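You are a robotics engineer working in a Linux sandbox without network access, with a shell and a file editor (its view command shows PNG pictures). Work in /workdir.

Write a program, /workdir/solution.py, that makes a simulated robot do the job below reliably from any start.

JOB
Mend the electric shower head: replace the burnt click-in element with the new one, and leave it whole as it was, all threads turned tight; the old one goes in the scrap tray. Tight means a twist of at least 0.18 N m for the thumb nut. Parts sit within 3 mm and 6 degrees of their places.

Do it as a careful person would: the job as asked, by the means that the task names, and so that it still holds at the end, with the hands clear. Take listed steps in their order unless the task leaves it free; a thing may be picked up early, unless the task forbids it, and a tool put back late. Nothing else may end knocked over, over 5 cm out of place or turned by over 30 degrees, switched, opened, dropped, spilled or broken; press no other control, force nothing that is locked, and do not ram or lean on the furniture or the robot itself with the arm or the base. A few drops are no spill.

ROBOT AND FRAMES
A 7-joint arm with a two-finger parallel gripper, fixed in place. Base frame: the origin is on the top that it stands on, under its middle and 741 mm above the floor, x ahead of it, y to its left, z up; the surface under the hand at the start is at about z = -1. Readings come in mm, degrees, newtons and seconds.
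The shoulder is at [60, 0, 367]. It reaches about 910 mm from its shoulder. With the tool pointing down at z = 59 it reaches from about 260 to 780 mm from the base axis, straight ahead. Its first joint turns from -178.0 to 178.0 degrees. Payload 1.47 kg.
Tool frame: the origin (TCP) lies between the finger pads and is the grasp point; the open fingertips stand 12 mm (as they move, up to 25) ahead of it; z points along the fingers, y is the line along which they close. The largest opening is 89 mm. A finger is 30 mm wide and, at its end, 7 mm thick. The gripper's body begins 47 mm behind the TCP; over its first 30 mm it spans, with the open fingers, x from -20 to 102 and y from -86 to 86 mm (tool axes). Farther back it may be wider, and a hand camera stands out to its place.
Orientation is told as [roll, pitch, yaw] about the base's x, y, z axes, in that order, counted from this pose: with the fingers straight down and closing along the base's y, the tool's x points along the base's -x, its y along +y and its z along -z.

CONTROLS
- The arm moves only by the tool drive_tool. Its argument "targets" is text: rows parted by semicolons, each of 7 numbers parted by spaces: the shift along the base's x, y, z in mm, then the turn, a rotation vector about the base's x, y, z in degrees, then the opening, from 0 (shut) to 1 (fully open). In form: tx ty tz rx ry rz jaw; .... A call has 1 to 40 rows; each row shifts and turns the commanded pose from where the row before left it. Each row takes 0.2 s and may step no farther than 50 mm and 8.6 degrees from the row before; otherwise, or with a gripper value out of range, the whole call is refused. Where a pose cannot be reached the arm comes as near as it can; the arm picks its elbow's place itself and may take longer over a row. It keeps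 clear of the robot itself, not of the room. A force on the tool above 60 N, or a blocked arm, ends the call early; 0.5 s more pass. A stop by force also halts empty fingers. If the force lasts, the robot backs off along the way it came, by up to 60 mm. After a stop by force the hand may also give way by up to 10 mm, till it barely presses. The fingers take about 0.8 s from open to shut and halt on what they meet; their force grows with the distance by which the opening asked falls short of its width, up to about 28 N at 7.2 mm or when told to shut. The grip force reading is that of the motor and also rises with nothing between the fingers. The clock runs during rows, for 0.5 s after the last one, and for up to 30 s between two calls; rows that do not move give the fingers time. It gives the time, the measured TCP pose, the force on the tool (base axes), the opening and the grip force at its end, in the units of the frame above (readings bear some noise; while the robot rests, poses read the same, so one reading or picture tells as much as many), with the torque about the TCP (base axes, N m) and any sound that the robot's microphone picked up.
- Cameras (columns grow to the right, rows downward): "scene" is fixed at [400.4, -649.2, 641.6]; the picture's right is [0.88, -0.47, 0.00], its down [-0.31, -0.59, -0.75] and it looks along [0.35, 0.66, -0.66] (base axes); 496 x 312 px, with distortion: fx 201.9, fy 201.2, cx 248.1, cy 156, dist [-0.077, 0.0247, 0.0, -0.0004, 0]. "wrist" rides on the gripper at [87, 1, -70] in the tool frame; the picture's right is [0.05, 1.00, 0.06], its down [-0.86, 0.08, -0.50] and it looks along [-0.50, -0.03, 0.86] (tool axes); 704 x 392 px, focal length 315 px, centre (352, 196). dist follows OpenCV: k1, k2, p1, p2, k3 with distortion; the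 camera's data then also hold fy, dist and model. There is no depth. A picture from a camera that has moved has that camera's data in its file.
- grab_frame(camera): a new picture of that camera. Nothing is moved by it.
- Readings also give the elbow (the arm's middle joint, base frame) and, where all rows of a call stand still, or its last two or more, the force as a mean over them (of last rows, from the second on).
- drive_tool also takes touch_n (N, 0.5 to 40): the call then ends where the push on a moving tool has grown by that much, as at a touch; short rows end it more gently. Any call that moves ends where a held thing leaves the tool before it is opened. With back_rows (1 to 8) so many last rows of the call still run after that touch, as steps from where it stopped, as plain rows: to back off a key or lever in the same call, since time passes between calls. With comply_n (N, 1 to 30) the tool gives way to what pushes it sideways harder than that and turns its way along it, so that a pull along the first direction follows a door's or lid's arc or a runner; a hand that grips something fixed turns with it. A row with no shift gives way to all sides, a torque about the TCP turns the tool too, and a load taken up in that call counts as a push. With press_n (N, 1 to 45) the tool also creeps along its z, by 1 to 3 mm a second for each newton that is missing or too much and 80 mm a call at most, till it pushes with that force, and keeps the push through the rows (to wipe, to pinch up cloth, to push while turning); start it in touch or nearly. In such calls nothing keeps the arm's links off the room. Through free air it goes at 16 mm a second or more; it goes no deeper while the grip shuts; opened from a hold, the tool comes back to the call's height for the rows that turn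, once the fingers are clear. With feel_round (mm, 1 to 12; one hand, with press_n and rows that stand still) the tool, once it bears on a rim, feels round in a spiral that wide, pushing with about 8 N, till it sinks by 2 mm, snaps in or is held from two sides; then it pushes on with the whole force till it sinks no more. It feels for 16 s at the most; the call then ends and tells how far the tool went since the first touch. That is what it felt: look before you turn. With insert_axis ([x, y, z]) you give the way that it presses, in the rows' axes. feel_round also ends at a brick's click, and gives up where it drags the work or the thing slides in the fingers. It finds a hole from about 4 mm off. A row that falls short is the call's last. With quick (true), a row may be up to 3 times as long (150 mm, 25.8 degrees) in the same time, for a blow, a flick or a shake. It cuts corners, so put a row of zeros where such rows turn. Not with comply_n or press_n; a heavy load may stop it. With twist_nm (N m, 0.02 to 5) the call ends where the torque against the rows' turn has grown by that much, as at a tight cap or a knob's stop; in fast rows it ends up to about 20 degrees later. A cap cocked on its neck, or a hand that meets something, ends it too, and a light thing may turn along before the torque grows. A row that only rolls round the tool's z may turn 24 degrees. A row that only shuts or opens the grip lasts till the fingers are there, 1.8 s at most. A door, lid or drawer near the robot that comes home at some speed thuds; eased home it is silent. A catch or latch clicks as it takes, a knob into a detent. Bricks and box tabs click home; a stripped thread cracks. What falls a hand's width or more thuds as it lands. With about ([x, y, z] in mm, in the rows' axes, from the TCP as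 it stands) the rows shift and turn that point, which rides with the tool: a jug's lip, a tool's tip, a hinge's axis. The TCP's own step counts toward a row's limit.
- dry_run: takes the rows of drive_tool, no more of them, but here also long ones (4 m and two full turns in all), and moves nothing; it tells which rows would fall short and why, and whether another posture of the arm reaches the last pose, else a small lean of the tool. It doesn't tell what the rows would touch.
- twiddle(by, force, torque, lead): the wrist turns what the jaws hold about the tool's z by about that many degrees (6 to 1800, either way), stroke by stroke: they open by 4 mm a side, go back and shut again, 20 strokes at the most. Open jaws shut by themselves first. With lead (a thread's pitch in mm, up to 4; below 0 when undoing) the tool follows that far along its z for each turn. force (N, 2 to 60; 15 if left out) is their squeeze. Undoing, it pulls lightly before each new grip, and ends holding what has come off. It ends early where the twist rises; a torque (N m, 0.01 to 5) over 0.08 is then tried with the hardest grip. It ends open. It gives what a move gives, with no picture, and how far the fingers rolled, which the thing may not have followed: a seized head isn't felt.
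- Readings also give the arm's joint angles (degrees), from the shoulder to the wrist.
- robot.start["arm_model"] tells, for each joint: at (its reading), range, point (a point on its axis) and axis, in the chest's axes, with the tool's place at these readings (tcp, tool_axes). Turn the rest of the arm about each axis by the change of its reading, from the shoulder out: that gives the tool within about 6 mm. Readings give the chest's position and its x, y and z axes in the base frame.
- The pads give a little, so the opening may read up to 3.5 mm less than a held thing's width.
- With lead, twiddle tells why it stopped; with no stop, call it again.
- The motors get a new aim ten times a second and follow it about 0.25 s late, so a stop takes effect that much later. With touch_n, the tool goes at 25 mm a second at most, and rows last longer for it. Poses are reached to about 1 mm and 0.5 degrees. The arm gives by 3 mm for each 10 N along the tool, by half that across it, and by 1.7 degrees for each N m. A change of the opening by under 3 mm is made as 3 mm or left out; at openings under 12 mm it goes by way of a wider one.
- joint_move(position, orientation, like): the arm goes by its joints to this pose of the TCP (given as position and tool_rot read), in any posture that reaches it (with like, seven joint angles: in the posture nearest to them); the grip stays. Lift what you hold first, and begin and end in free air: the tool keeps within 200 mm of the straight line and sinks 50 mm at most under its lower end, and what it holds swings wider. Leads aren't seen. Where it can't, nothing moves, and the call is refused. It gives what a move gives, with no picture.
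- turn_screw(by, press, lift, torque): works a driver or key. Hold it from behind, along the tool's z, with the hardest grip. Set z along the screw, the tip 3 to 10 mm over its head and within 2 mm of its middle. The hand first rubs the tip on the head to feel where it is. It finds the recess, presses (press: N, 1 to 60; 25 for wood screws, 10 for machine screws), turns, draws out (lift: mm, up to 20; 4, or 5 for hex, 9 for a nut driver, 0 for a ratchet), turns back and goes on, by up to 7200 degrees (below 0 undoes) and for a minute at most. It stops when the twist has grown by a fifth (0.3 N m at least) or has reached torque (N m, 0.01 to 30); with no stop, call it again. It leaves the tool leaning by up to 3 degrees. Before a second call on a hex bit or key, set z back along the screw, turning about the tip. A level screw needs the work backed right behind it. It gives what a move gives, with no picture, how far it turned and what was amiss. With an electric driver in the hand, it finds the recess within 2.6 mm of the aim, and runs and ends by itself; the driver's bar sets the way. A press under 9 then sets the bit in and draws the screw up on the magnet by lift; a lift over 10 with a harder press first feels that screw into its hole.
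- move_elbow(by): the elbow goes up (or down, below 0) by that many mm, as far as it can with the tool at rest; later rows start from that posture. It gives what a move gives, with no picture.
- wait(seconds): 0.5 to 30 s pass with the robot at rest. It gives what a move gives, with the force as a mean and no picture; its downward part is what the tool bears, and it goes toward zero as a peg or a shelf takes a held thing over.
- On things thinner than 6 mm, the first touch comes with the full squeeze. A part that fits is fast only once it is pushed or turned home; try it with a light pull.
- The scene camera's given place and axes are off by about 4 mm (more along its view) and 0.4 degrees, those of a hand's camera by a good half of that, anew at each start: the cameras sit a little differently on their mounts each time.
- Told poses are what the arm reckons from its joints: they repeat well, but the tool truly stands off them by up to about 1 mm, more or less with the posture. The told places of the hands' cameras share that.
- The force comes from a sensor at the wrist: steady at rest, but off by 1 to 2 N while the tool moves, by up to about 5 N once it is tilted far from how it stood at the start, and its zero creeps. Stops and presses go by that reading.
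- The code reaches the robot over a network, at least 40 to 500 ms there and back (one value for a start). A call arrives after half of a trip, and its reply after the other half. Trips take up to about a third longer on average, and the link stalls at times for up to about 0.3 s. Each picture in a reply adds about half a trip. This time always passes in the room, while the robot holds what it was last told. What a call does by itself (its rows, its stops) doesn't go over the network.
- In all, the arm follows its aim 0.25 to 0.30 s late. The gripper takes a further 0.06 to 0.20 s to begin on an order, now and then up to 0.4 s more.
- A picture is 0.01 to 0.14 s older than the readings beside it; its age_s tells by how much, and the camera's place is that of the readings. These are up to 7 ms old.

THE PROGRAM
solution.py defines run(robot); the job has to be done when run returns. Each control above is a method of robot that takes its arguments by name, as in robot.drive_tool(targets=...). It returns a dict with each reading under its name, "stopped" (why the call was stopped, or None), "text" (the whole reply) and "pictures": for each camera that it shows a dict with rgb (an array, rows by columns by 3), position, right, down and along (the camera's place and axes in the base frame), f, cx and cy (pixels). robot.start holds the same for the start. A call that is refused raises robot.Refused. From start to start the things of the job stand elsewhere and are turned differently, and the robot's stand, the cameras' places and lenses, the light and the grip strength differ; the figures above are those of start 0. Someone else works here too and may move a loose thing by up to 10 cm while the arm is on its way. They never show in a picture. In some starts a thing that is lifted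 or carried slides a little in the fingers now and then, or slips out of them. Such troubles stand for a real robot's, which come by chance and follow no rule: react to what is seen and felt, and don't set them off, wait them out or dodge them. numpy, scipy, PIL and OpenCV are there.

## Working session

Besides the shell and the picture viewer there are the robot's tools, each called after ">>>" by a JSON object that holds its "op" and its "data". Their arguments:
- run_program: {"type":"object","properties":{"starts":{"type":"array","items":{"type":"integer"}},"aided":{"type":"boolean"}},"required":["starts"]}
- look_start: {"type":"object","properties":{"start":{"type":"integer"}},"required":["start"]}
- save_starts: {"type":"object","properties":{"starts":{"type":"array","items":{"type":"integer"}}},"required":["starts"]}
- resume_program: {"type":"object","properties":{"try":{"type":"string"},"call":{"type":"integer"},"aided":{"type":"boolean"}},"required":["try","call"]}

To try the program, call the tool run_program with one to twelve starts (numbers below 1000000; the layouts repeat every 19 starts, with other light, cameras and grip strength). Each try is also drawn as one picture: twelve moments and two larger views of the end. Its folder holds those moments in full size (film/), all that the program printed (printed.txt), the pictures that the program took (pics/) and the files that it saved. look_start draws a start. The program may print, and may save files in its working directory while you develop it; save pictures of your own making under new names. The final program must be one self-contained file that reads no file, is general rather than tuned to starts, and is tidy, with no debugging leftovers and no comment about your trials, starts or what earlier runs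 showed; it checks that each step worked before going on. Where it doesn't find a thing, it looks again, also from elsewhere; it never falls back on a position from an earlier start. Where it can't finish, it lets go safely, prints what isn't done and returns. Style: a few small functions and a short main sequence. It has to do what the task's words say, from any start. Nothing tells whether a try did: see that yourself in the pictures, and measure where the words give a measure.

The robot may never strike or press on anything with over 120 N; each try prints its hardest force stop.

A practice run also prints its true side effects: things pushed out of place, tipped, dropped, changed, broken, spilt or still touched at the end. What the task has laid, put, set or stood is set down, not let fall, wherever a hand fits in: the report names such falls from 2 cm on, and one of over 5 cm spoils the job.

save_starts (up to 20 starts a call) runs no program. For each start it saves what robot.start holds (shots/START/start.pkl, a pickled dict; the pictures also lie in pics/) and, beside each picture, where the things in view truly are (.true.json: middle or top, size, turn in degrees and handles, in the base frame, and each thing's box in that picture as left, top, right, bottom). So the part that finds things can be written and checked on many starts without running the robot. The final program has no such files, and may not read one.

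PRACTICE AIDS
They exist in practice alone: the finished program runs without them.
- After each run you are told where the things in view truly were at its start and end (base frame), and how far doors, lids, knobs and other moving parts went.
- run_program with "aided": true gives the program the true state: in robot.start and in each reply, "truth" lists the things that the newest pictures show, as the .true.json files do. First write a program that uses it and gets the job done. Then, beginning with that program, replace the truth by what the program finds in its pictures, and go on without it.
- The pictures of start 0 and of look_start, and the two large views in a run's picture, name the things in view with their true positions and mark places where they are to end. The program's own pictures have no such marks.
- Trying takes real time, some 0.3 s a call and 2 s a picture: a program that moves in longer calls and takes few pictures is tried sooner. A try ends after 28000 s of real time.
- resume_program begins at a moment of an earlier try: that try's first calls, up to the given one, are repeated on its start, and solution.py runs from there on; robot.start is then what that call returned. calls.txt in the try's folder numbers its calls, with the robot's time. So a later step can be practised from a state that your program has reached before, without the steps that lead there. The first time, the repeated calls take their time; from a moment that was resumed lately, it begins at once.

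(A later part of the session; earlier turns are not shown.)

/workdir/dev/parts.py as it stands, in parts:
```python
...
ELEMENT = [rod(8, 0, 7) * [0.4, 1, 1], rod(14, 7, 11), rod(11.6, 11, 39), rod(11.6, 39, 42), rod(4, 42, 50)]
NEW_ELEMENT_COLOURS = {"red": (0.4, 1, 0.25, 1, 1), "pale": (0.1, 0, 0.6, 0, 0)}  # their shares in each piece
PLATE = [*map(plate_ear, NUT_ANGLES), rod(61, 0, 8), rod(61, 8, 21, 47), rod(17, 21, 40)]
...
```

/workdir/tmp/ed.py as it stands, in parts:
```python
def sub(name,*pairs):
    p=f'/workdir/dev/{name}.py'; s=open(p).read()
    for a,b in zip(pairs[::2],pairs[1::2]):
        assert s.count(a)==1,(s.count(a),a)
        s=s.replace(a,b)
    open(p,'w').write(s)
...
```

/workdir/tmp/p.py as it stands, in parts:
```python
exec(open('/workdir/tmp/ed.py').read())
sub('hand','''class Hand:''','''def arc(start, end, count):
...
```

```bash
cd /workdir && cat dev/plan.py; cat tmp/ed.py tmp/c.py tmp/sum.sh tmp/seg.sh tmp/story.sh dev/slip.py
```

```text
# ---------------------------------------------------------------- planning

def box_balls(low, high, step, radius=0.0):
    spans = [np.linspace(a + radius, b - radius, int(np.ceil((b - a - 2 * radius) / step)) + 1) for a, b in zip(low, high)]
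    return np.array([[*point, radius] for point in product(*spans)])


@lru_cache
def hand_balls(opening):
    """Balls (centre, radius) that fill the fingers, the gripper's body, the camera and the wrist, in the tool frame."""
    fingers = [box_balls(*box, *size) for box, size in zip(finger_boxes(opening), ((6, 0), (8, 2), (14, 4), (16, 4)) * 2)]
    body = [((-24, -56, -135), (30, 56, -45)), ((-58, -28, -135), (0, 28, -74)), ((20, -35, -115), (108, 35, -50))]
    return np.vstack(fingers + [box_balls(*box, 16, 10) for box in body] + [[[0, 0, z, 42] for z in range(-150, -260, -20)]])


def balls_at(place, axes, opening, load=np.zeros((0, 4))):
    """The hand, its load and the near end of the forearm as balls in the base frame."""
    balls = np.vstack([hand_balls(round(opening)), load])
    wrist = place - 247 * axes[:, 2]
    hinge = unit(np.cross(axes[:, 2], at(wrist - SHOULDER, 0)))
    joint = wrist + 76 * np.cross(axes[:, 2], hinge)
    forearm = [joint + a * hinge + b * unit(SHOULDER + 50 * UP - joint) for a, b in product((-40, 0, 40), (0, 45, 90, 135))]
    return np.vstack([place + balls[:, :3] @ axes.T, forearm]), np.r_[balls[:, 3], [45] * 12]


def room_at(bench, place, axes, opening, but=None, load=np.zeros((0, 4))):
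    """How far the hand is from the things on the bench, and from its top."""
    centres, radii = balls_at(place, axes, opening, load)
    return (bench.clearance(centres, but) - radii).min(), (centres[:, 2] - radii).min() - bench.top


def strain(place, axes):
    """How awkward a pose is for the arm; infinite where it is out of reach."""
    wrist = place - 247 * axes[:, 2] - SHOULDER
    along = wrist @ axes[:, 2]
    stretch = np.hypot(along, np.sqrt(wrist @ wrist - along ** 2) - 76)
    inner = np.hypot(wrist[0], wrist[1])
    bearing, _, _, twist, *lean = to_polar(place, axes)
    twist, lean = abs(twist) / 120, np.linalg.norm(lean) / 60
    behind = ramp(bearing + 15 * (twist + lean), 85, 105)
    if stretch > 648 or inner < 205 or twist > 1.15:
        return np.inf
    return twist ** 2 + lean ** 2 + 4 * (twist * lean) ** 2 + ramp(stretch, 590, 640) + ramp(inner, 270, 200) + 2 * behind


def effort(bench, part, place, axes, opening, way=UP):
    """The cost of coming in to this pose from the direction `way`; infinite where it can't be done."""
    cost = max(strain(place, axes), strain(place + 45 * way, axes))
    for offset in (0 * way, 22 * way, 45 * way, 45 * way + 35 * UP, 45 * way + 70 * UP):
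        if cost < np.inf:
            room, height = room_at(bench, place + offset, axes, opening, part)
            cost += np.inf if room < 1 or height < 0.5 else 4 / room * (1 if offset.any() else 2)
    return cost


def tip_depth(axes, width):
    """How far the lowest corner of the fingertips is under the TCP."""
    return 15 * abs(axes[2, 0]) - tip_length(width) * axes[2, 2]


def upright_grips(part):
    """Grips (penalty, place, axes, width, opening) on a standing part; a leaning hand is only for moving it to a better place."""
    for twist, lean in product(range(-105, 106, 15), (0, -20, 20, 40, 55)):
        axes = downward(easy_yaw(part.middle) + twist, lean)
        pinch = part.middle + (part.grip_height - tip_length(part.width) + 11) * UP
        yield (8 if lean else 0), pinch - (tip_length(part.width) - 11) * axes[:, 2], axes, part.width, part.width + 18


def least_tilt(part, place, axes):
    """How near to upright the part can be put down from this grip."""
    for tilt in part.tilts:
        raising = turn((tilt - part.tilt) * part.frame[:, 1])
        height = ((place - part.middle - part.points @ part.frame.T) @ raising[2]).max() + max(part.drops(tilt))
        raised = raising @ axes
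        if tilt == part.tilt or (height > tip_depth(raised, part.width) + 0.8 and raised[2, 0] > -0.6 and raised[2, 2] < -0.49):
            return tilt


def waist_grips(part, top):
    """Grips across a toppled part, with the pads clear of its wider pieces; those that can raise it come first."""
    waist, tip = part.middle + part.waist * part.frame[:, 2], tip_length(part.width)
    waist[2] = max(waist[2], top + 8.2)
    wider = part.middle + part.points[abs(part.points[:, 1]) > part.width / 2 + 0.7] @ part.frame.T
    for turned, lean in product((0, 180), np.arange(-45, 61, 7.5)):
        axes, options = downward(part.yaw + turned, -lean if turned else lean), []
        for across, depth in product(range(-10, 11, 2), (3, 4.5, 6.5, 9, 12)):
            place = waist - axes @ [across, 0, tip - depth]
            x, _, z = ((wider - place) @ axes).T
            if place[2] - tip_depth(axes, part.width) > top + 1.8 and not ((abs(x) < 16.5) & (z < tip + 1.5)).any():
                tilt = least_tilt(part, place, axes)
                options.append((bool(tilt) + tilt / 30 + 3 / min(depth, 15 - abs(across)), place))
        if options and (lean < 50 or abs(to_polar(waist, axes)[3]) < 20):
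            penalty, place = min(options, key=lambda option: option[0])
            for aside in (0, -5, 5, -8, 8):
                yield penalty + (aside / 6) ** 2, place + aside * axes[:, 1], axes, part.width, part.width + 18


def end_grips(part, top):
    """Grips on a toppled part from end to end or from corner to corner, for where its sides are out of reach."""
    points = part.points @ part.frame.T
    for turned, slant in product((90, -90), range(-55, 56, 11)):
        yaw = part.yaw + turned + slant
        across = points @ level(yaw + 90)
        width, ends = np.ptp(across), [points[across > across.max() - 1].mean(0), points[across < across.min() + 1].mean(0)]
        for lean, aside in product(range(-50, 51, 5), (0, -6, 6, -11, 11)):
            axes = downward(yaw, lean)
            pinch = part.middle + at(np.mean(ends, 0), 0) - aside * axes[:, 0]
            depth = (top + 2 + tip_depth(axes, width) - pinch[2]) / -axes[2, 2]
            spread = abs(at(ends[0] - ends[1], 0) @ axes) / 2
            margin = min(tip_length(width) - depth - spread[2], 15 - abs(aside) - spread[0])
            if margin > 3 and width + 9 < FULL_OPENING:
                yield 2.5 + part.tilt / 30 + abs(slant) / 12 + 8 / margin, pinch - depth * axes[:, 2], axes, width, width + 9


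def best_grip(bench, part, failed=()):
    """The easiest Grip on the part where it now rests, unlike the ones that failed."""
    grips = [*waist_grips(part, bench.top), *end_grips(part, bench.top)] if part.tilt else upright_grips(part)
    best = np.inf, None
    for penalty, place, axes, width, opening in sorted(grips, key=lambda g: g[0] + strain(*g[1:3])):
        penalty += 2 * sum(apart(place, grip.place) < 15 and np.linalg.norm(axes - grip.axes) < 0.8 for grip in failed)
        for extra, way in ((0, UP), (0.5, -axes[:, 2])):
            if penalty + extra + strain(place, axes) < best[0]:
                cost = penalty + extra + effort(bench, part, place, axes, opening, way)
                best = min(best, (cost, Grip(place, axes, width, opening, way)), key=lambda b: b[0])
    LOG("grip cost", part.name, best[0])
    if best[1] is None:
        raise Trouble(f"the {part.name} lies where the hand can't get at it")
    return best[1]


def free_spots(bench, part):
    """Bare places (penalty, place) for the part: before its seat, and the roomier the better. The plate has first choice."""
    spots, bare = bench.grid[::2, ::2].reshape(-1, 3), bench.room[::2, ::2].ravel()
    spare, plate = np.minimum(bare + 10, bench.clearance(spots)) - part.radius, Part("spray plate", bench.head)
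    if plate.name not in (other.name for other in bench.parts | {part}):
        spare = np.minimum(spare, apart(spots.T, next(free_spots(bench, plate))[1]) - plate.radius - part.radius)
    penalty = (apart(spots.T, part.seat - 50 * bench.head.axes[:, 1]) / 100 + 3 * ramp(abs(apart(spots.T, SHOULDER) - 450), 150, 250)
               + 3 * ramp(spare, 45, 10) + 2 * ramp(bench.clearance(spots + 110 * UP), 110, 60) + np.where(spare > 12, 0, np.inf))
    for _ in range(12):
        spot = spots[penalty.argmin()]
        yield penalty.min(), spot
        penalty[apart(spots.T, spot) < 50] = np.inf


def clearing(bench, part):
    """A place near by with room for a hand that comes in low from the robot's side, or leans the other way."""
    def cost(spot):
        low, back = (effort(bench, part, spot + 32 * UP, downward(easy_yaw(spot), lean), part.width + 18) for lean in (60, -33))
        return min(low, 20) + min(back, 10) + apart(spot, part.middle) / 500

    return min(bench.grid[::8, ::8][bench.room[::8, ::8] > 60], key=cost)


def best_drop(hand, bench, rests):
    """Of these (penalty, (middle, frame)) for the held part, the tool pose for the easiest."""
    best = np.inf, None
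    poses = [(penalty, hand.pose_for(*rest)) for penalty, rest in rests]
    for penalty, pose in sorted(poses, key=lambda p: p[0] + strain(*p[1])):
        if penalty + strain(*pose) < best[0]:
            best = min(best, (penalty + effort(bench, hand.held, *pose, hand.width + 16), pose), key=lambda b: b[0])
    LOG("drop cost", hand.held.name, best[0])
    if best[1] is None:
        raise Trouble(f"there is no way to put the {hand.held.name} down")
    return best[1]


def rests_for(bench, part):
    """Standing at a free place; or else, for a toppled part, in the open and tilted toward the robot."""
    for (penalty, spot), yaw, gap in product(free_spots(bench, part), range(0, 360, 15), part.drops(0)):
        yield penalty + gap, part.at_rest(spot + (gap - part.below) * UP, 0, yaw)
    spot = clearing(bench, part) if part.tilt else None
    for tilt in part.tilts[1:part.tilts.index(part.tilt) + 1]:
        for yaw, gap in product(range(-180, 180, 10), part.drops(tilt)):
            yield 12 + tilt / 15 + abs(yaw) / 25 + gap / 3, part.at_rest(spot + gap * UP, tilt, easy_yaw(spot) + yaw)


def legs(start, end):
    """Poses that split a way into pieces short enough for joint moves."""
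    change = to_polar(*end) - to_polar(*start)
    return arc(start, end, 1 + int(max(abs(change[0]) / 70, np.linalg.norm(change[4:]) / 45)))


def joint_path(hand, start, end):
    """The poses that the tool passes in those joint moves."""
    joints = hand.arm.posture(*start, like=hand.joints)
    for leg in legs(start, end):
        for joints in np.linspace(joints, hand.arm.posture(*leg), 16):
            yield hand.arm.pose(joints)


def lowest_clear(floor, is_clear):
    """The lowest height from `floor` up that passes the test."""
    for z in np.arange(min(floor, 400), 420, 10):
        if is_clear(z):
            return z
    raise Trouble("there is no clear way for the hand")


def carry(hand, bench, place, axes):
    """Takes the held part to this pose, as low over the bench as the things on it allow."""
    def clear_height(spot, turned):
        return lowest_clear(floor, lambda z: min(room_at(bench, at(spot, z), turned, hand.width, load=hand.load())) > 22)

    start, floor = (hand.aim, hand.aim_axes), min(hand.aim[2], place[2])
    poses = [start] + arc(start, (place, axes), len(steps(start, (at(place, hand.aim[2]), axes), 14)))
    needed = ndimage.maximum_filter([hand.aim[2], *(clear_height(*pose) for pose in poses), place[2]], 3)[1:-1]
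    heights = [max(needed - 14 * abs(np.arange(len(poses)) - index)) for index in range(len(poses))]
    hand.go(place, axes, via=[(at(spot, z), turned) for (spot, turned), z in zip(poses, heights)])


def travel(hand, bench, place, axes, opening=FULL_OPENING):
    """Goes to this pose clear of everything. An empty hand goes up, across by its joints, and down while it opens."""
    def ends(z):
        return (at(hand.aim, max(z, hand.aim[2])), hand.aim_axes), (at(place, max(z, place[2])), axes)

    def is_clear(z):
        poses = chain(ends(z), arc(*ends(z), 24), joint_path(hand, *ends(z)))
        return all(min(room_at(bench, *pose, max(hand.width, opening))) > 14 for pose in poses)

    if hand.held:
        return carry(hand, bench, place, axes)
    start, end = ends(lowest_clear(min(hand.aim[2], place[2]), is_clear))
    if start[0][2] > hand.aim[2] + 1:
        hand.go(*start)
    for leg in legs(start, end):
        hand.jump(*leg)
    if np.linalg.norm(hand.aim - place) > 1 or opening != hand.opening:
        hand.go(place, axes, opening)
def sub(name,*pairs):
    p=f'/workdir/dev/{name}.py'; s=open(p).read()
    for a,b in zip(pairs[::2],pairs[1::2]):
        assert s.count(a)==1,(s.count(a),a)
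        s=s.replace(a,b)
    open(p,'w').write(s)
def redef(name,fn,text):
    """Replace a top-level def/class or method by name."""
    import re
    p=f'/workdir/dev/{name}.py'; L=open(p).read().split('\n')
    i=[k for k,l in enumerate(L) if re.match(r'\s*(def|class) %s\b'%fn,l)]; assert len(i)==1,(fn,i); i=i[0]
    ind=len(L[i])-len(L[i].lstrip()); j=i+1
    while j<len(L) and (not L[j].strip() or len(L[j])-len(L[j].lstrip())>ind): j+=1
    while not L[j-1].strip(): j-=1
    L[i:j]=text.strip('\n').split('\n') if text else []
    open(p,'w').write(re.sub(r'\n{4,}','\n\n\n','\n'.join(L)))
import sys,json,glob,pickle,os,time,warnings
warnings.simplefilter('ignore')
sys.path.insert(0,'/workdir/tmp')
from mont import mont
for m in ('hand','view','head','bench','parts','plan'):
    if os.path.exists(f'/workdir/dev/{m}.py'): exec(compile(open(f'/workdir/dev/{m}.py').read(),f'/workdir/dev/{m}.py','exec'))
LOG=print; FITS=lambda *a: None
np.set_printoptions(suppress=True,precision=2,linewidth=170)
def loadv(d,pat,mount=np.zeros(6)):
    o=[]
    for f in sorted(glob.glob(f'{d}/v*{pat}*.pkl')):
        p=pickle.load(open(f,'rb')); v=View(p,p['tool'],p['width'],p['mount'] if np.any(p.get('mount',0)) else mount); v.name=f; v.truth=p['truth']; o.append(v)
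    return o
def rundir(n): return glob.glob(f'/workdir/runs/{n:03d}_*')[0]
def tobgr(log): return (np.exp(np.nan_to_num(log))-12).clip(0,255).astype(np.uint8)[:,:,::-1].copy()
def lay(k,pat='01[34]'):
    d=sorted(glob.glob(f'/workdir/runs/{pat}_start{k}'))[-1]
    c,yaw,s,mount=pickle.load(open(d+'/head.pkl','rb'))[:4]
    return d,Head(c,yaw,s),mount
class FakeHand:
    def __init__(s,V): s.V=list(V)
    def go(s,*a): pass
    def overhead(s,*a): return (0,0)
    def view(s,t): s.V=s.V[1:]+s.V[:1]; return s.V[-1]
def mkbench(k,pat='01[34]'):
    d,H,mount=lay(k,pat)
    H.white=np.nanmedian(tint(loadv(d,'cal',mount)[0].colours(H.centre+13*H.scale*level(np.arange(0,360,10)))),0)
    B=Bench(H); V=B.survey(FakeHand(loadv(d,'survey',mount)[:4])); B.d=d; B.mount=mount
    return B,V
def truth(V,name):
    return [t for v in V for t in v.truth or [] if t['name']==name and 'centre' in t]
def overlay(im,v,part,m,f,col=(255,255,0)):
    for pc in part.pieces:
        cv2.polylines(im,[cv2.convexHull((v.pixels(m+pc@f.T)*16).astype(np.int32))],True,col,1,cv2.LINE_AA,4)
#!/bin/bash
# sum.sh RUN regex [cut]
for d in $(ls -d /workdir/runs/$1_start* | sort -V); do echo "== ${d##*_}"; grep -E "$2" $d/log.txt | cut -c1-${3:-150}; done
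#!/bin/bash
# seg.sh RUN START from to [cut]
sed -n "/$3/,/$4/p" /workdir/runs/$1_start$2/log.txt | sed -E 's/^  m t //; s/ ln 0//; s/ j( -?[0-9]+){7}//; s/chest pos.*//' | cut -c1-${5:-200}
#!/bin/bash
# story.sh RUN_startK : compact story
awk '/^fits/{f=$0; next} /^SEEN/{ if(f!=""){print f, $0; f=""}; next} /^(STEP|Trying|TROUBLE|Trace|[A-Za-z]*Error|[A-Za-z_.]*(Trouble|NotFound|Missed)|wide|set down|SHOT.*parked)/{print}' /workdir/runs/$1/log.txt | sed 's/thumb nut/nut/; s/new element/el/; s/  */ /g; s/from last/fl/; s/true-thought//; s/SHOT //; s/parked //' | awk '/^set down/{printf "%s ",$0; next} /^wide/{printf "w%s ",$3; next} {print}' | cut -c1-${2:-170}

RNG=np.random.default_rng(int(_time.time()*1000)%100000); ARMED=[None]
_drive=Hand.drive
def drive(self,rows,**o):
    """drops the held part once it has been carried ARMED mm"""
    if self.held and self.opening==0 and ARMED[0] is not None and not o:
        rows=np.array(rows,float); way=np.cumsum(np.linalg.norm(rows[:,:3],axis=1))
        if way[-1]>20:
            if way[-1]>ARMED[0]:
                i=int(np.argmax(way>ARMED[0])); ARMED[0]=None; part=self.held
                rows=rows[:i+2]; rows[i:,6]=self.width+10
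                print('EMULATED SLIP',part.name)
                self.held=None; _drive(self,rows); _drive(self,[self.still(0)]); self.held=part; self.release()
                raise Missed('emulated slip')
            ARMED[0]-=way[-1]
    return _drive(self,rows,**o)
Hand.drive=drive
```

```bash
cd /workdir && python - <<'E'
exec(open('/workdir/tmp/ed.py').read())
sub('parts','{"red": (0.4, 1, 0.25, 1, 1), "pale": (0.1, 0, 0.6, 0, 0)}','{"red": (0.4, 1, 0.3, 1, 1), "pale": (0.1, 0, 0.5, 0, 0)}')
E
grep -n "STEP back thumb" runs/039_start32/log.txt; awk '/STEP back thumb/{c++} c>=1' runs/039_start32/log.txt | sed -E 's/^  m t //; s/ ln 0//; s/ j( -?[0-9]+){7}//; s/chest pos.*//' | cut -c1-170 | grep -A22 "over thumb" | head -90
```

```text
417:STEP back thumb nut 692.5
463:STEP back thumb nut 784.5
SHOT 62 over thumb nut true-thought [-0.75  0.34  0.41] yaw 132.0 tilt 0
711.2 n 6 touch=4 p 420.3 400.0 141.9 d 0.3 -0.3 0.6 tw 120 F 0.3 0.1 -0.3 Tz 0.0 w 26.0  
712.7 n 6 touch=4,compl=1.5 p 420.6 400.2 136.7 d 0.6 -0.1 0.0 tw 120 F 0.9 -0.3 -0.2 Tz 0.0 w 26.0 TOUCH 5: 
seated thumb nut 1.37
716.5 n 11 twist=0.12,press=3 p 421.2 400.3 132.4 d 0.0 0.0 0.6 tw -120 ln 1 F 0.7 -2.7 2.0 Tz 0.03 w 26.0  
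717.7 n 2  p 420.5 400.6 132.3 d -0.7 0.3 -0.1 tw -120 ln 1 F 0.4 -0.2 -0.3 Tz 0.0 w 36.8  
721.2 n 14  p 419.7 400.4 132.6 d -0.3 0.1 -0.7 tw 120 F 0.6 -0.1 -0.5 Tz -0.01 w 36.8  
725.7 n 11 twist=0.12,press=3 p 421.4 398.2 132.0 d 0.0 0.0 1.5 tw -120 F 0.3 -5.3 5.1 Tz 0.03 w 26.0  
727.1 n 2  p 419.7 400.6 131.6 d -1.7 2.4 -0.4 tw -120 F 0.6 0.0 -0.3 Tz -0.01 w 37.3  
730.7 n 14  p 419.8 399.8 132.9 d -0.2 -0.5 0.2 tw 120 F 0.3 -0.1 0.0 Tz 0.0 w 37.3  
733.9 n 11 twist=0.12 p 421.4 398.4 132.1 d 1.4 -1.8 0.1 tw -120 F 0.5 -4.0 2.4 Tz 0.01 w 26.0  
734.8 n 1  p 421.4 398.3 132.2 d 1.4 -1.4 -3.3 tw -120 F 5.5 1.9 -6.8 Tz -0.03 w 26.0  
736.2 n 2  p 419.9 399.4 131.9 d -0.1 -0.3 -0.3 tw -120 F 0.5 -0.2 -0.2 Tz 0.0 w 37.3  
739.7 n 14  p 419.9 400.1 131.6 d -0.1 -0.2 -0.4 tw 120 F 0.6 0.0 -0.2 Tz -0.01 w 37.3  
743.8 n 11 twist=0.12 p 421.3 398.7 130.6 d 1.3 -1.6 -0.6 tw -120 F 2.3 -2.9 0.1 Tz 0.02 w 25.5  
745.0 n 2  p 420.2 400.0 129.5 d 0.2 -0.3 -1.1 tw -120 F 0.5 -0.1 -0.3 Tz 0.0 w 36.8  
748.5 n 14  p 420.0 400.8 130.8 d -0.0 0.5 -0.5 tw 120 F 0.6 -0.1 -0.3 Tz 0.0 w 36.8  
751.7 n 11 twist=0.12 p 421.5 398.2 130.2 d 1.5 -2.2 -0.3 tw -120 F 1.5 -3.5 0.0 Tz 0.02 w 26.0  
753.2 n 2  p 420.1 400.3 129.5 d 0.1 -0.1 -0.7 tw -120 F 0.2 0.0 -0.1 Tz 0.0 w 37.3  
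756.6 n 14  p 420.0 400.0 129.7 d -0.0 -0.3 -1.0 tw 120 F 0.4 0.0 -0.3 Tz 0.0 w 37.3  
760.3 n 11 twist=0.12 p 421.4 398.9 129.2 d 1.4 -1.3 -0.6 tw -120 F 2.6 -1.2 -0.1 Tz -0.01 w 25.5  
761.5 n 2  p 420.3 400.3 128.2 d 0.3 0.1 -1.0 tw -120 F 0.3 -0.1 -0.3 Tz 0.0 w 36.3  
765.0 n 14  p 419.8 399.8 129.7 d -0.2 -0.5 -0.3 tw 120 F 0.3 -0.2 -0.2 Tz 0.0 w 36.3  
--
SHOT 66 over thumb nut true-thought [-0.2   0.67  1.52] yaw 108.0 tilt 0
805.9 n 6 touch=4 p 579.0 438.1 141.4 d 0.2 0.0 0.1 tw 120 F 0.0 0.1 -0.3 Tz 0.0 w 26.0  
807.7 n 7 touch=4,compl=1.5 p 579.5 438.5 136.8 d 0.7 0.4 0.0 tw 120 F 0.0 -0.2 0.0 Tz 0.0 w 26.0 TOUCH 6: 
seated thumb nut 1.47
811.4 n 11 twist=0.12,press=3 p 580.1 438.6 136.6 d 0.0 0.0 0.9 tw -120 F 1.1 -0.5 3.0 Tz 0.01 w 26.0  
812.9 n 2  p 579.4 438.1 135.3 d -0.7 -0.5 -1.3 tw -120 F 0.0 0.0 -0.4 Tz 0.0 w 36.8  
816.4 n 14  p 578.8 438.1 133.6 d 0.0 0.0 0.3 tw 120 F 0.1 0.1 -0.3 Tz -0.01 w 36.8  thud
820.3 n 11 twist=0.12,press=3 p 579.1 438.7 130.5 d 0.0 0.0 1.0 tw -120 F 1.2 0.6 3.4 Tz -0.02 w 0.0  
821.3 n 1  p 578.6 438.1 128.9 d -0.5 -0.6 -0.6 tw -120 F 0.0 -0.2 -0.4 Tz -0.01 w 16.1  
Trying again: the part slipped out of the fingers
822.5 n 2  p 579.0 438.2 169.1 d -0.1 -0.5 -0.4 tw -120 F 0.4 0.0 -0.4 Tz 0.01 w 16.1  
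823.5 n 0 JUMP=0.7/0 p 579.2 437.9 169.7 d 0.5 -0.2 0.2 tw -120 F 0.0 0.2 -0.2 Tz -0.01 w 16.1  
825.0 n 1  p 578.4 437.9 157.1 d -0.1 -0.2 0.3 tw -120 F 0.1 -0.2 -0.3 Tz 0.01 w 42.1  
826.9 n 6 touch=4 p 578.7 438.3 128.3 d 0.2 0.2 -0.5 tw -120 F 0.1 -0.2 -0.2 Tz 0.0 w 42.1  
828.3 n 1  p 577.0 437.9 128.3 d -1.5 -0.2 -0.5 tw -120 F -3.9 -2.4 1.8 Tz 0.0 w 5.5  
830.2 n 1  p 577.0 437.9 128.2 d -1.5 -0.2 -0.6 tw -120 F 0.3 0.2 0.1 Tz 0.0 w 42.3  
831.5 n 3  p 578.6 437.7 173.4 d 0.1 -0.4 -0.4 tw -120 F 0.5 -0.4 -0.7 Tz 0.0 w 42.1  
Trying again: the thumb nut was not gripped
833.2 n 0 JUMP=0.5/0 p 606.6 365.9 152.1 d 0.3 -0.2 0.2 tw -94 ln 25 F 0.0 0.3 -0.4 Tz 0.01 w 42.3  
834.7 n 1  p 606.8 365.8 152.0 d 0.6 -0.4 0.1 tw -94 ln 25 F 0.2 0.0 -0.4 Tz 0.01 w 88.8  
rough 0.79 [560.54 555.89   8.29]
836.9 n 1  p 606.5 366.1 172.5 d 0.2 0.0 -0.1 tw -94 ln 25 F -0.1 -0.1 -0.4 Tz -0.02 w 88.8  
839.4 n 0 JUMP=0.3/1 p 546.5 525.9 172.7 d -0.1 0.2 0.1 tw 1 ln 10 F 0.3 0.0 -0.6 Tz 0.0 w 88.8  
```

```bash
cd /workdir && cat > tmp/t31.py <<'E'
import glob,re
for f in sorted(glob.glob('runs/03[2-9]_start*/log.txt')):
    L=open(f).read().split('\n')
    s=[l for l in L if l.startswith('HEAD')]
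    s=float(s[0].split()[-1]) if s else 0
    out=[]
    for i,l in enumerate(L):
        if l.startswith('seated thumb nut'):
            z=lambda l: float(l.split(' p ')[1].split()[2])
            res=float(l.split()[-1]); feel='feel' in L[i-1]
            z0=z(L[i-1]); z1=z(L[i+1]) if ' p ' in L[i+1] else 0
            j=next((k for k in range(i,len(L)) if L[k].startswith(('turns','Trying'))),None)
            if j and L[j].startswith('turns'):
                out.append('%s%+.1f a%.1f e%.1f n%.1f'%('F(%.1f)'%(z(L[i-2])-z0) if feel else '',res,z0-z1,z0-z(L[j-1]),float(L[j].split()[1])))
            else: out.append('%s%+.1f a%.1f X'%('F' if feel else '',res,z0-z1))
    if out: print(f[5:-8],'%.3f'%s,' | '.join(out))
E
python tmp/t31.py; grep -h -B3 "seated thumb" runs/0*_start*/log.txt | grep feel | cut -c1-330 | head
```

```text
032_start0 1.007 +0.1 a0.6 X | +0.2 a0.7 X | +0.3 a0.7 X
032_start11 0.996 F-0.9 a0.5 X | -0.7 a0.4 X | -0.8 a0.5 X
032_start3 1.073 -0.3 a0.5 X | -0.6 a0.6 X | F-0.5 a0.5 X
032_start5 1.005 -0.3 a0.8 X | -0.2 a0.7 X
037_start12 1.006 F(3.2)-0.3 a0.8 e5.8 n5.5 | F(2.9)-0.6 a0.7 e5.2 n5.5 | +1.0 a3.5 e7.0 n5.5
037_start5 1.004 -0.2 a0.7 e4.9 n5.8 | F(2.8)+0.0 a0.9 e5.8 n5.8 | +0.4 a0.9 e6.0 n5.8
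038_start15 1.085 +1.2 a0.5 e7.5 n6.4 | +1.0 a0.7 e7.0 n6.5 | +1.2 a1.1 e7.8 n6.4
038_start21 1.115 F(2.6)+0.8 a0.5 e7.2 n6.3 | F(2.3)+1.1 a0.7 e7.5 n6.3 | F(2.4)+0.8 a0.9 e7.1 n6.3
038_start23 1.098 F(3.6)+0.3 a0.7 e6.7 n6.0 | +0.7 a0.8 e7.5 n6.0 | +0.6 a0.7 e7.2 n6.0
038_start26 1.098 +0.0 a0.8 e6.0 n5.7 | F(3.9)-0.7 a0.5 e5.2 n5.7 | F(3.9)-0.6 a0.5 e5.2 n5.7
038_start28 0.993 +1.0 a0.7 e7.7 n6.8 | +0.8 a0.6 e7.2 n6.8 | +1.0 a0.5 e7.8 n6.8
038_start29 1.074 +1.4 a0.7 e9.2 n6.8 | +1.6 a0.8 e9.1 n6.8 | +1.4 a0.9 e8.5 n6.8
038_start8 1.118 F(0.3)+1.6 a0.6 e8.3 n7.0 | F(0.6)+1.3 a0.7 e7.4 n7.0 | +1.8 a0.8 e8.4 n7.0
039_start20 1.054 +0.6 a0.7 e7.3 n7.0 | +0.7 a0.9 e8.0 n7.0 | +0.7 a0.8 e8.2 n7.0
039_start22 1.073 -1.4 a0.8 e5.3 n5.0 | -1.6 a0.5 e5.2 n5.1 | -1.5 a0.8 e5.3 n5.0
039_start23 1.097 F(3.6)-1.7 a0.8 e6.0 n6.0 | -0.6 a0.8 e7.0 n6.0 | -0.4 a0.7 e6.9 n6.0
039_start25 1.058 -1.4 a0.7 e4.9 n5.2 | F(3.7)-1.8 a0.6 e4.9 n5.2 | -1.2 a0.8 e5.7 n5.3
039_start30 0.999 -2.2 a0.5 e3.7 n5.0 | +1.1 a3.6 e6.9 n5.1 | -1.9 a0.9 e4.1 n5.0
039_start32 1.049 +1.4 a4.3 e7.1 n5.0 | +1.5 a0.2 X
039_start33 1.091 -1.7 a0.5 e4.7 n5.2 | F+2.4 a-11.5 X | F-3.5 a2.2 X | F(4.0)-1.3 a0.6 e5.5 n5.2 | -1.3 a0.9 e5.2 n5.2
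039_start35 1.095 -0.4 a0.6 e7.0 n5.9 | F(3.9)-0.7 a0.6 e6.4 n5.9 | -0.5 a0.6 e7.0 n6.0
039_start36 1.012 +0.3 a0.5 e7.3 n7.0 | +0.0 a0.5 e7.0 n6.9 | F(2.4)-0.3 a0.5 e6.6 n6.9
  m t 795.5 n 2 press=8,feel_=4 p 414.9 1.4 131.7 d 0.0 0.0 0.0 tw 120 ln 0 F 1.7 -0.1 0.7 Tz 0.0 w 24.4 j -28 3 28 153 -2 25 -119 SANK 2: 
  m t 1055.8 n 2 press=8,feel_=4 p 262.2 -308.5 132.1 d 0.0 0.0 0.0 tw 120 ln 1 F -1.4 1.7 0.3 Tz 0.02 w 26.8 j -13 6 -42 150 8 25 -126 SANK 2: 
  m t 711.0 n 2 press=8,feel_=4 p 316.9 281.0 125.1 d 0.0 0.0 0.0 tw 120 ln 0 F 0.0 -0.6 0.7 Tz 0.01 w 25.2 j 39 8 8 148 -3 24 -117 SANK 2: 
  m t 817.1 n 2 press=8,feel_=4 p 472.6 295.3 125.0 d 0.0 0.0 0.0 tw 120 ln 1 F -1.0 -2.4 1.2 Tz 0.01 w 24.7 j 11 28 25 119 -20 37 -106 SANK 2: 
  m t 1123.5 n 2 press=8,feel_=4 p 604.9 10.1 125.9 d 0.0 0.0 0.0 tw 119 ln 1 F 0.3 1.4 2.4 Tz 0.01 w 25.2 j -22 34 26 110 -22 42 -104 SANK 2: 
  m t 827.1 n 2 press=8,feel_=4 p 328.9 308.3 137.4 d 0.0 0.0 2.4 tw 120 ln 0 F -13.2 -1.9 11.4 Tz 0.02 w 27.2 j 41 10 8 142 -4 29 -117  
  m t 946.2 n 2 press=8,feel_=4 p 498.8 335.7 137.3 d 0.0 0.0 0.0 tw 120 ln 0 F 0.2 0.1 0.6 Tz 0.0 w 28.0 j 11 34 29 108 -23 43 -104 SANK 2: 
  m t 1060.3 n 2 press=8,feel_=4 p 438.3 174.7 137.1 d 0.0 0.0 0.0 tw 120 ln 1 F 0.3 0.5 0.5 Tz 0.01 w 27.5 j -10 13 34 140 -14 30 -110 SANK 2: 
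  m t 1550.8 n 2 press=8,feel_=4 p 523.4 -320.0 143.0 d 0.0 0.0 0.0 tw 119 ln 1 F -0.2 -0.3 1.0 Tz 0.02 w 26.9 j -49 33 16 105 -13 44 -110 SANK 2: 
  m t 898.7 n 2 press=8,feel_=4 p 677.9 241.8 138.0 d 0.0 0.0 0.0 tw 120 ln 0 F 0.2 -0.7 2.5 Tz 0.01 w 27.2 j 9 52 19 73 -18 58 -110 SANK 2: 
```

```bash
cd /workdir && tmp/seg.sh 039 20 "STEP back strainer" "STEP back restr" 170 | grep -v JUMP | head -50; echo; tmp/seg.sh 039 33 "STEP back spray" "STEP back thumb" 170 | grep -v JUMP | head -50; grep -h "^seated [^t]" runs/03[7-9]_start*/log.txt | awk '{k=$2; a[k]=a[k]" "sprintf("%.1f",$NF)} END{for(k in a)print k,a[k]}'
```

```text
STEP back strainer 717.4
719.2 n 1  p 452.7 293.2 163.5 d 0.9 0.3 0.1 tw -5 F -0.2 -0.4 0.0 Tz 0.0 w 53.9  
724.0 n 1  p 406.2 -34.8 177.6 d 0.5 -0.1 0.3 tw -2 ln 10 F -0.2 -0.2 -0.1 Tz 0.0 w 88.9  
SEEN 43 strainer 0.96 [414.58 -45.07  60.25] tilt 0 way 0 from last 0.0 err [-0.42 -0.07  1.25] yaw -30.0 tilt 0
grip cost strainer 0.28
727.4 n 1  p 414.5 -45.3 128.5 d -0.1 -0.2 -0.5 tw 0 F -0.2 -0.4 0.1 Tz 0.0 w 56.0  
SEEN 44 strainer 0.96 [414.58 -45.07  60.25] tilt 0 way 0 from last 0.0 err [-0.42 -0.07  1.25] yaw -30.0 tilt 0
730.6 n 9 touch=4 p 415.0 -44.8 84.1 d 0.4 0.3 0.1 tw -0 F -0.4 -0.5 0.0 Tz -0.01 w 56.0  
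732.5 n 1  p 414.8 -44.9 83.9 d 0.2 0.2 -0.1 tw 0 F -0.2 -0.4 0.1 Tz -0.01 w 36.0  
734.4 n 5  p 414.0 -44.7 129.2 d -0.6 0.4 0.2 tw -0 F -0.1 -0.3 -0.3 Tz 0.0 w 36.0  
742.2 n 33  p 452.5 294.0 197.3 d 0.2 0.8 0.3 tw 0 F 0.1 -0.3 -0.4 Tz 0.0 w 36.0  
SHOT 45 over strainer true-thought [-0.28  0.17 -1.65] yaw 14.0 tilt 0
744.6 n 6 touch=4 p 452.0 293.3 181.9 d -0.3 0.1 -0.1 tw 0 F -0.1 -0.3 -0.1 Tz -0.01 w 36.0  
752.9 n 36 touch=4,compl=1.5 p 453.4 294.3 112.7 d 1.1 1.1 0.0 tw 0 F -0.2 -0.4 0.2 Tz -0.01 w 36.0 TOUCH 36 
seated strainer -4.37
757.1 n 17  p 453.0 293.9 197.8 d 0.7 0.7 0.8 tw 0 F 0.1 -0.4 -0.5 Tz -0.01 w 36.0  
Trying again: the strainer does not sit right
drop cost strainer 2.52
762.6 n 21  p 631.2 205.2 100.0 d 1.4 1.0 0.1 tw 3 F -0.1 -0.6 -0.1 Tz 0.0 w 36.0  
771.0 n 40 touch=1.5 p 631.2 205.1 23.2 d 0.0 -0.1 -0.0 tw 3 F -0.1 -0.5 0.5 Tz -0.01 w 36.0 TOUCH 37 
set down strainer 1.26
772.2 n 1  p 631.2 205.1 23.1 d 0.0 -0.1 -0.1 tw 3 F -0.2 -0.5 0.3 Tz 0.0 w 52.1  
773.7 n 3  p 629.7 205.1 67.6 d -1.5 -0.1 -0.6 tw 3 F 0.0 -0.6 -0.4 Tz -0.01 w 52.1  
SHOT 46 parked strainer true-thought [-0.07  0.09 -1.55] yaw 0.0 tilt 0
778.4 n 1  p 618.4 209.6 115.3 d -0.1 -0.5 -0.0 tw -1 ln 10 F -0.5 -0.6 -0.3 Tz 0.0 w 88.9  
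SEEN 47 strainer 0.95 [631.07 204.91  -1.7 ] tilt 0 way 0 from last 0.0 err [ 0.07 -0.09  0.3 ] yaw 0.0 tilt 0
rough 0.87 [682.28 136.99  20.42]
fits {0: 0.026, 90: 0.081}
SEEN 50 chamber 0.08 [702.19 117.07  20.42] tilt 90 way 110 from last 113.0
wide chamber 0.82 [401.34 -33.71  20.42]
rough 0.99 [415.21 -45.8   28.85]
fits {0: 0.97, 90: 0.882}
SEEN 53 chamber 0.97 [415.21 -46.51  28.85] tilt 0 way 0 from last 331.4 err [ 0.21 -0.51  0.85] yaw -32.0 tilt 0
grip cost chamber 0.36
803.1 n 1  p 415.4 -46.4 104.1 d 0.2 0.1 -0.3 tw -0 F -0.3 -0.7 -0.1 Tz -0.01 w 74.9  
SEEN 54 chamber 0.99 [415.21 -45.51  28.85] tilt 0 way 0 from last 1.0 err [0.21 0.49 0.85] yaw -32.0 tilt 0
806.3 n 9 touch=4 p 415.5 -46.3 59.5 d 0.3 0.2 0.1 tw -0 F 0.1 -0.4 0.2 Tz -0.01 w 74.9  
808.2 n 1  p 415.1 -46.2 59.3 d -0.1 0.3 -0.1 tw -0 F 0.1 -0.4 0.3 Tz -0.01 w 56.0  
810.1 n 5  p 414.6 -46.1 103.7 d -0.6 0.4 -0.7 tw -0 F -0.2 -0.5 -0.6 Tz -0.02 w 56.0  
817.9 n 33  p 451.8 293.3 169.3 d -0.3 0.3 -0.2 tw -30 F -0.5 0.0 0.2 Tz -0.01 w 56.0  
SHOT 55 over chamber true-thought [ 0.04 -0.21 -0.86] yaw -18.0 tilt 0
820.2 n 5 touch=4 p 451.8 292.9 154.5 d -0.3 -0.1 0.0 tw -30 F -0.1 -0.2 -0.2 Tz -0.01 w 56.0  
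828.0 n 35 touch=4,compl=1.5 p 452.5 293.6 93.8 d 0.4 0.6 0.0 tw -30 F -0.3 -0.1 0.6 Tz -0.02 w 56.0 TOUCH 35 
seated chamber 1.33
829.0 n 1  p 453.1 294.0 93.8 d 1.0 1.1 1.8 tw -30 F -1.1 -0.9 4.4 Tz 0.02 w 56.0  
830.1 n 1  p 453.1 294.0 93.8 d 1.1 1.2 2.4 tw -30 F -1.0 -0.8 4.2 Tz 0.0 w 56.0  
831.1 n 1  p 452.5 293.4 93.6 d 0.6 0.7 0.9 tw -30 F 0.2 0.0 2.6 Tz -0.03 w 56.0  
832.6 n 1  p 452.5 293.4 92.8 d 0.6 0.7 0.1 tw -30 F -0.2 -0.2 0.3 Tz -0.01 w 72.1  
834.1 n 3  p 451.6 293.1 137.3 d -0.3 0.4 -0.4 tw -30 F -0.4 -0.1 -0.1 Tz -0.01 w 72.1  
SHOT 56 seated chamber true-thought [ 0.82 -0.08  0.98] yaw -18.0 tilt 0

STEP back spray plate 826.5
830.4 n 1  p 579.9 -72.8 267.3 d 0.1 0.4 0.4 tw -3 ln 10 F 0.1 -0.1 0.2 Tz 0.02 w 88.7  
rough 0.95 [542.19 -88.42  21.06]
fits {0: 0.954}
SEEN 57 spray plate 0.95 [543.19 -88.42  21.06] tilt 0 way 0 from last 4.1 err [13.19 18.58  0.06] yaw -45.0 tilt 0
grip cost spray plate 0.25
840.6 n 1  p 543.4 -88.3 101.1 d 0.2 0.1 0.4 tw -0 F 0.0 0.1 0.1 Tz 0.02 w 54.7  
SEEN 58 spray plate 0.95 [544.19 -91.42  21.06] tilt 0 way 0 from last 3.2 err [14.19 15.58  0.06] yaw -45.0 tilt 0
844.1 n 10 touch=4 p 543.6 -88.5 55.7 d 0.4 -0.1 -0.0 tw -0 F -0.1 0.0 0.2 Tz 0.02 w 54.7  
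846.2 n 1  p 543.6 -88.6 56.1 d 0.4 -0.2 0.4 tw -0 F -0.1 0.4 0.2 Tz 0.0 w 37.2  
848.0 n 5  p 543.3 -88.5 101.1 d 0.1 -0.1 0.4 tw -0 F -0.1 0.1 -1.3 Tz 0.01 w 37.2  
854.4 n 26  p 458.1 143.8 187.7 d -0.7 0.1 -0.4 tw 11 F 0.0 0.2 -1.3 Tz 0.02 w 36.7  
SHOT 59 over spray plate true-thought [  2.2  -19.69  -0.66] yaw 0.0 tilt 0
856.8 n 5 touch=4 p 458.6 143.8 173.2 d -0.2 0.1 0.1 tw 11 F 0.0 0.1 -1.2 Tz 0.02 w 36.7  
858.2 n 13 touch=4,compl=1.5 p 458.5 143.8 170.9 d -0.3 0.1 0.0 tw 11 F 0.0 0.0 -1.3 Tz 0.01 w 36.7 TOUCH 3: 
875.9 n 2 press=8,feel_=4 p 463.3 139.3 164.9 d 0.0 0.0 1.9 tw 12 ln 3 F 2.8 1.0 5.4 Tz -0.22 w 36.7  
seated spray plate 10.08
878.0 n 6  p 460.5 139.0 186.0 d -2.8 -0.3 -2.1 tw 12 ln 3 F -0.2 0.2 -1.3 Tz 0.02 w 36.7  
Trying again: the spray plate does not sit right
drop cost spray plate 2.3
884.6 n 26  p 541.9 -92.6 70.0 d -2.7 -0.3 -2.1 tw 1 ln 1 F -0.3 0.3 -1.3 Tz 0.02 w 36.7  
886.6 n 15 touch=1.5 p 541.6 -92.8 65.3 d -0.3 -0.2 0.0 tw 1 ln 1 F -0.2 0.2 -1.2 Tz 0.02 w 36.7 TOUCH 5: 
888.0 n 12 touch=1.5 p 542.0 -92.9 64.5 d 0.1 -0.3 0.0 tw 1 ln 1 F -0.3 0.0 -0.8 Tz -0.02 w 36.7 TOUCH 3: 
set down spray plate 8.4
889.5 n 1  p 542.0 -92.8 64.7 d 0.1 -0.2 0.2 tw 0 ln 1 F -0.2 0.2 0.1 Tz 0.01 w 53.2  
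891.0 n 3  p 541.0 -92.7 109.7 d -0.9 -0.1 0.2 tw 1 ln 1 F -0.1 0.1 0.0 Tz 0.01 w 53.2  
SHOT 60 parked spray plate true-thought [-11.16 -17.32  -8.47] yaw -41.0 tilt 0
894.8 n 1  p 577.1 -73.2 266.5 d 0.3 0.3 -0.4 tw -3 ln 10 F -0.1 -0.4 0.1 Tz 0.02 w 88.7  
rough 0.95 [540.16 -89.68  21.06]
fits {0: 0.952}
SEEN 62 spray plate 0.95 [541.16 -89.71  21.06] tilt 0 way 0 from last 3.0 err [11.16 20.29  0.06] yaw -41.0 tilt 0
grip cost spray plate 0.25
904.6 n 1  p 541.3 -89.8 101.2 d 0.1 -0.1 0.5 tw 0 F -0.1 0.0 0.0 Tz 0.02 w 54.7  
SEEN 63 spray plate 0.95 [543.16 -92.71  21.06] tilt 0 way 0 from last 3.6 err [13.16 17.29  0.06] yaw -41.0 tilt 0
908.1 n 10 touch=4 p 541.4 -90.0 55.7 d 0.2 -0.3 -0.0 tw 0 F -0.1 0.2 0.0 Tz 0.03 w 54.7  
910.2 n 1  p 541.2 -89.8 56.1 d 0.0 -0.1 0.4 tw 0 F -0.3 0.2 0.7 Tz -0.03 w 36.7  
912.0 n 5  p 540.7 -89.7 100.7 d -0.5 0.0 -0.0 tw 0 F -0.2 0.1 -1.3 Tz 0.02 w 36.7  
918.4 n 26  p 458.3 143.9 187.9 d -0.2 0.4 -0.2 tw 7 F -0.2 0.1 -1.3 Tz 0.01 w 36.7  
SHOT 64 over spray plate true-thought [  0.83 -19.9    0.14] yaw -3.0 tilt 0
920.8 n 5 touch=4 p 457.9 143.3 172.2 d -0.6 -0.2 -0.9 tw 7 F -0.2 0.1 -1.2 Tz 0.01 w 36.7  
922.4 n 13 touch=4,compl=1.5 p 458.5 143.7 169.9 d 0.0 0.2 0.0 tw 7 F -0.4 0.0 0.7 Tz -0.01 w 36.7 TOUCH 4: 
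926.9 n 2 press=8,feel_=4 p 457.1 143.2 155.2 d 0.0 0.0 0.0 tw 7 ln 1 F -0.1 0.3 0.1 Tz 0.04 w 36.7 SANK 2: 
seated spray plate 0.38
927.9 n 1  p 457.0 143.0 155.2 d -0.0 -0.2 0.2 tw 7 ln 1 F -0.4 -0.1 -0.5 Tz 0.0 w 36.7  
929.0 n 1  p 457.4 143.0 155.2 d 0.4 -0.2 1.9 tw 7 ln 1 F 0.2 0.1 1.1 Tz 0.02 w 36.7  
930.1 n 1  p 457.1 143.1 155.2 d 0.0 -0.1 1.1 tw 7 ln 1 F -1.1 0.1 3.8 Tz 0.09 w 36.7  
932.3 n 1  p 456.9 143.0 155.1 d -0.2 -0.2 1.0 tw 7 ln 1 F -0.1 0.1 0.1 Tz 0.01 w 53.2  
933.8 n 3  p 457.8 143.0 199.3 d 0.7 -0.2 0.2 tw 7 ln 1 F -0.1 0.2 0.2 Tz 0.01 w 53.2  
SHOT 65 seated spray plate true-thought [ -0.45 -20.45   0.22] yaw -3.0 tilt 0
STEP back thumb nut 933.8
spacer  4.2 4.4 4.3 4.5 4.2 4.3 4.5 4.0 4.1 4.2 4.1 4.6 4.2 4.7 4.3 4.1 0.7 7.8 8.7 7.9 7.7 8.2 8.5 8.1 7.3 7.9 7.7 8.4 8.6 9.1 7.9 7.8 7.7 0.7 1.2 1.5 -2.7 0.2 0.2 1.1 0.8 1.3 1.3 1.0 1.4 0.9 0.2 0.2 1.3 1.3 0.6
strainer  1.4 -0.1 0.7 1.0 0.6 1.1 0.9 0.6 1.1 -4.4 0.5 1.3 0.9 0.5 0.4 1.2 0.3 0.8 0.4
restrictor  1.0 0.5 1.7 1.7 1.7 1.6 0.8 1.5 1.6 1.4 1.2 1.8 0.8 0.7 0.6 1.8 1.8 1.1
spray  0.2 -0.0 0.7 1.0 0.9 0.5 -0.1 0.8 1.0 0.7 0.3 0.6 -0.0 0.5 -0.2 10.1 0.4 0.9 -0.0
chamber  1.2 1.2 1.6 15.8 29.9 16.6 21.4 15.3 26.1 17.6 17.4 31.9 16.4 21.9 16.2 16.6 1.8 1.5 2.1 1.8 1.3 1.6 1.2 1.9 1.7 0.7
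```

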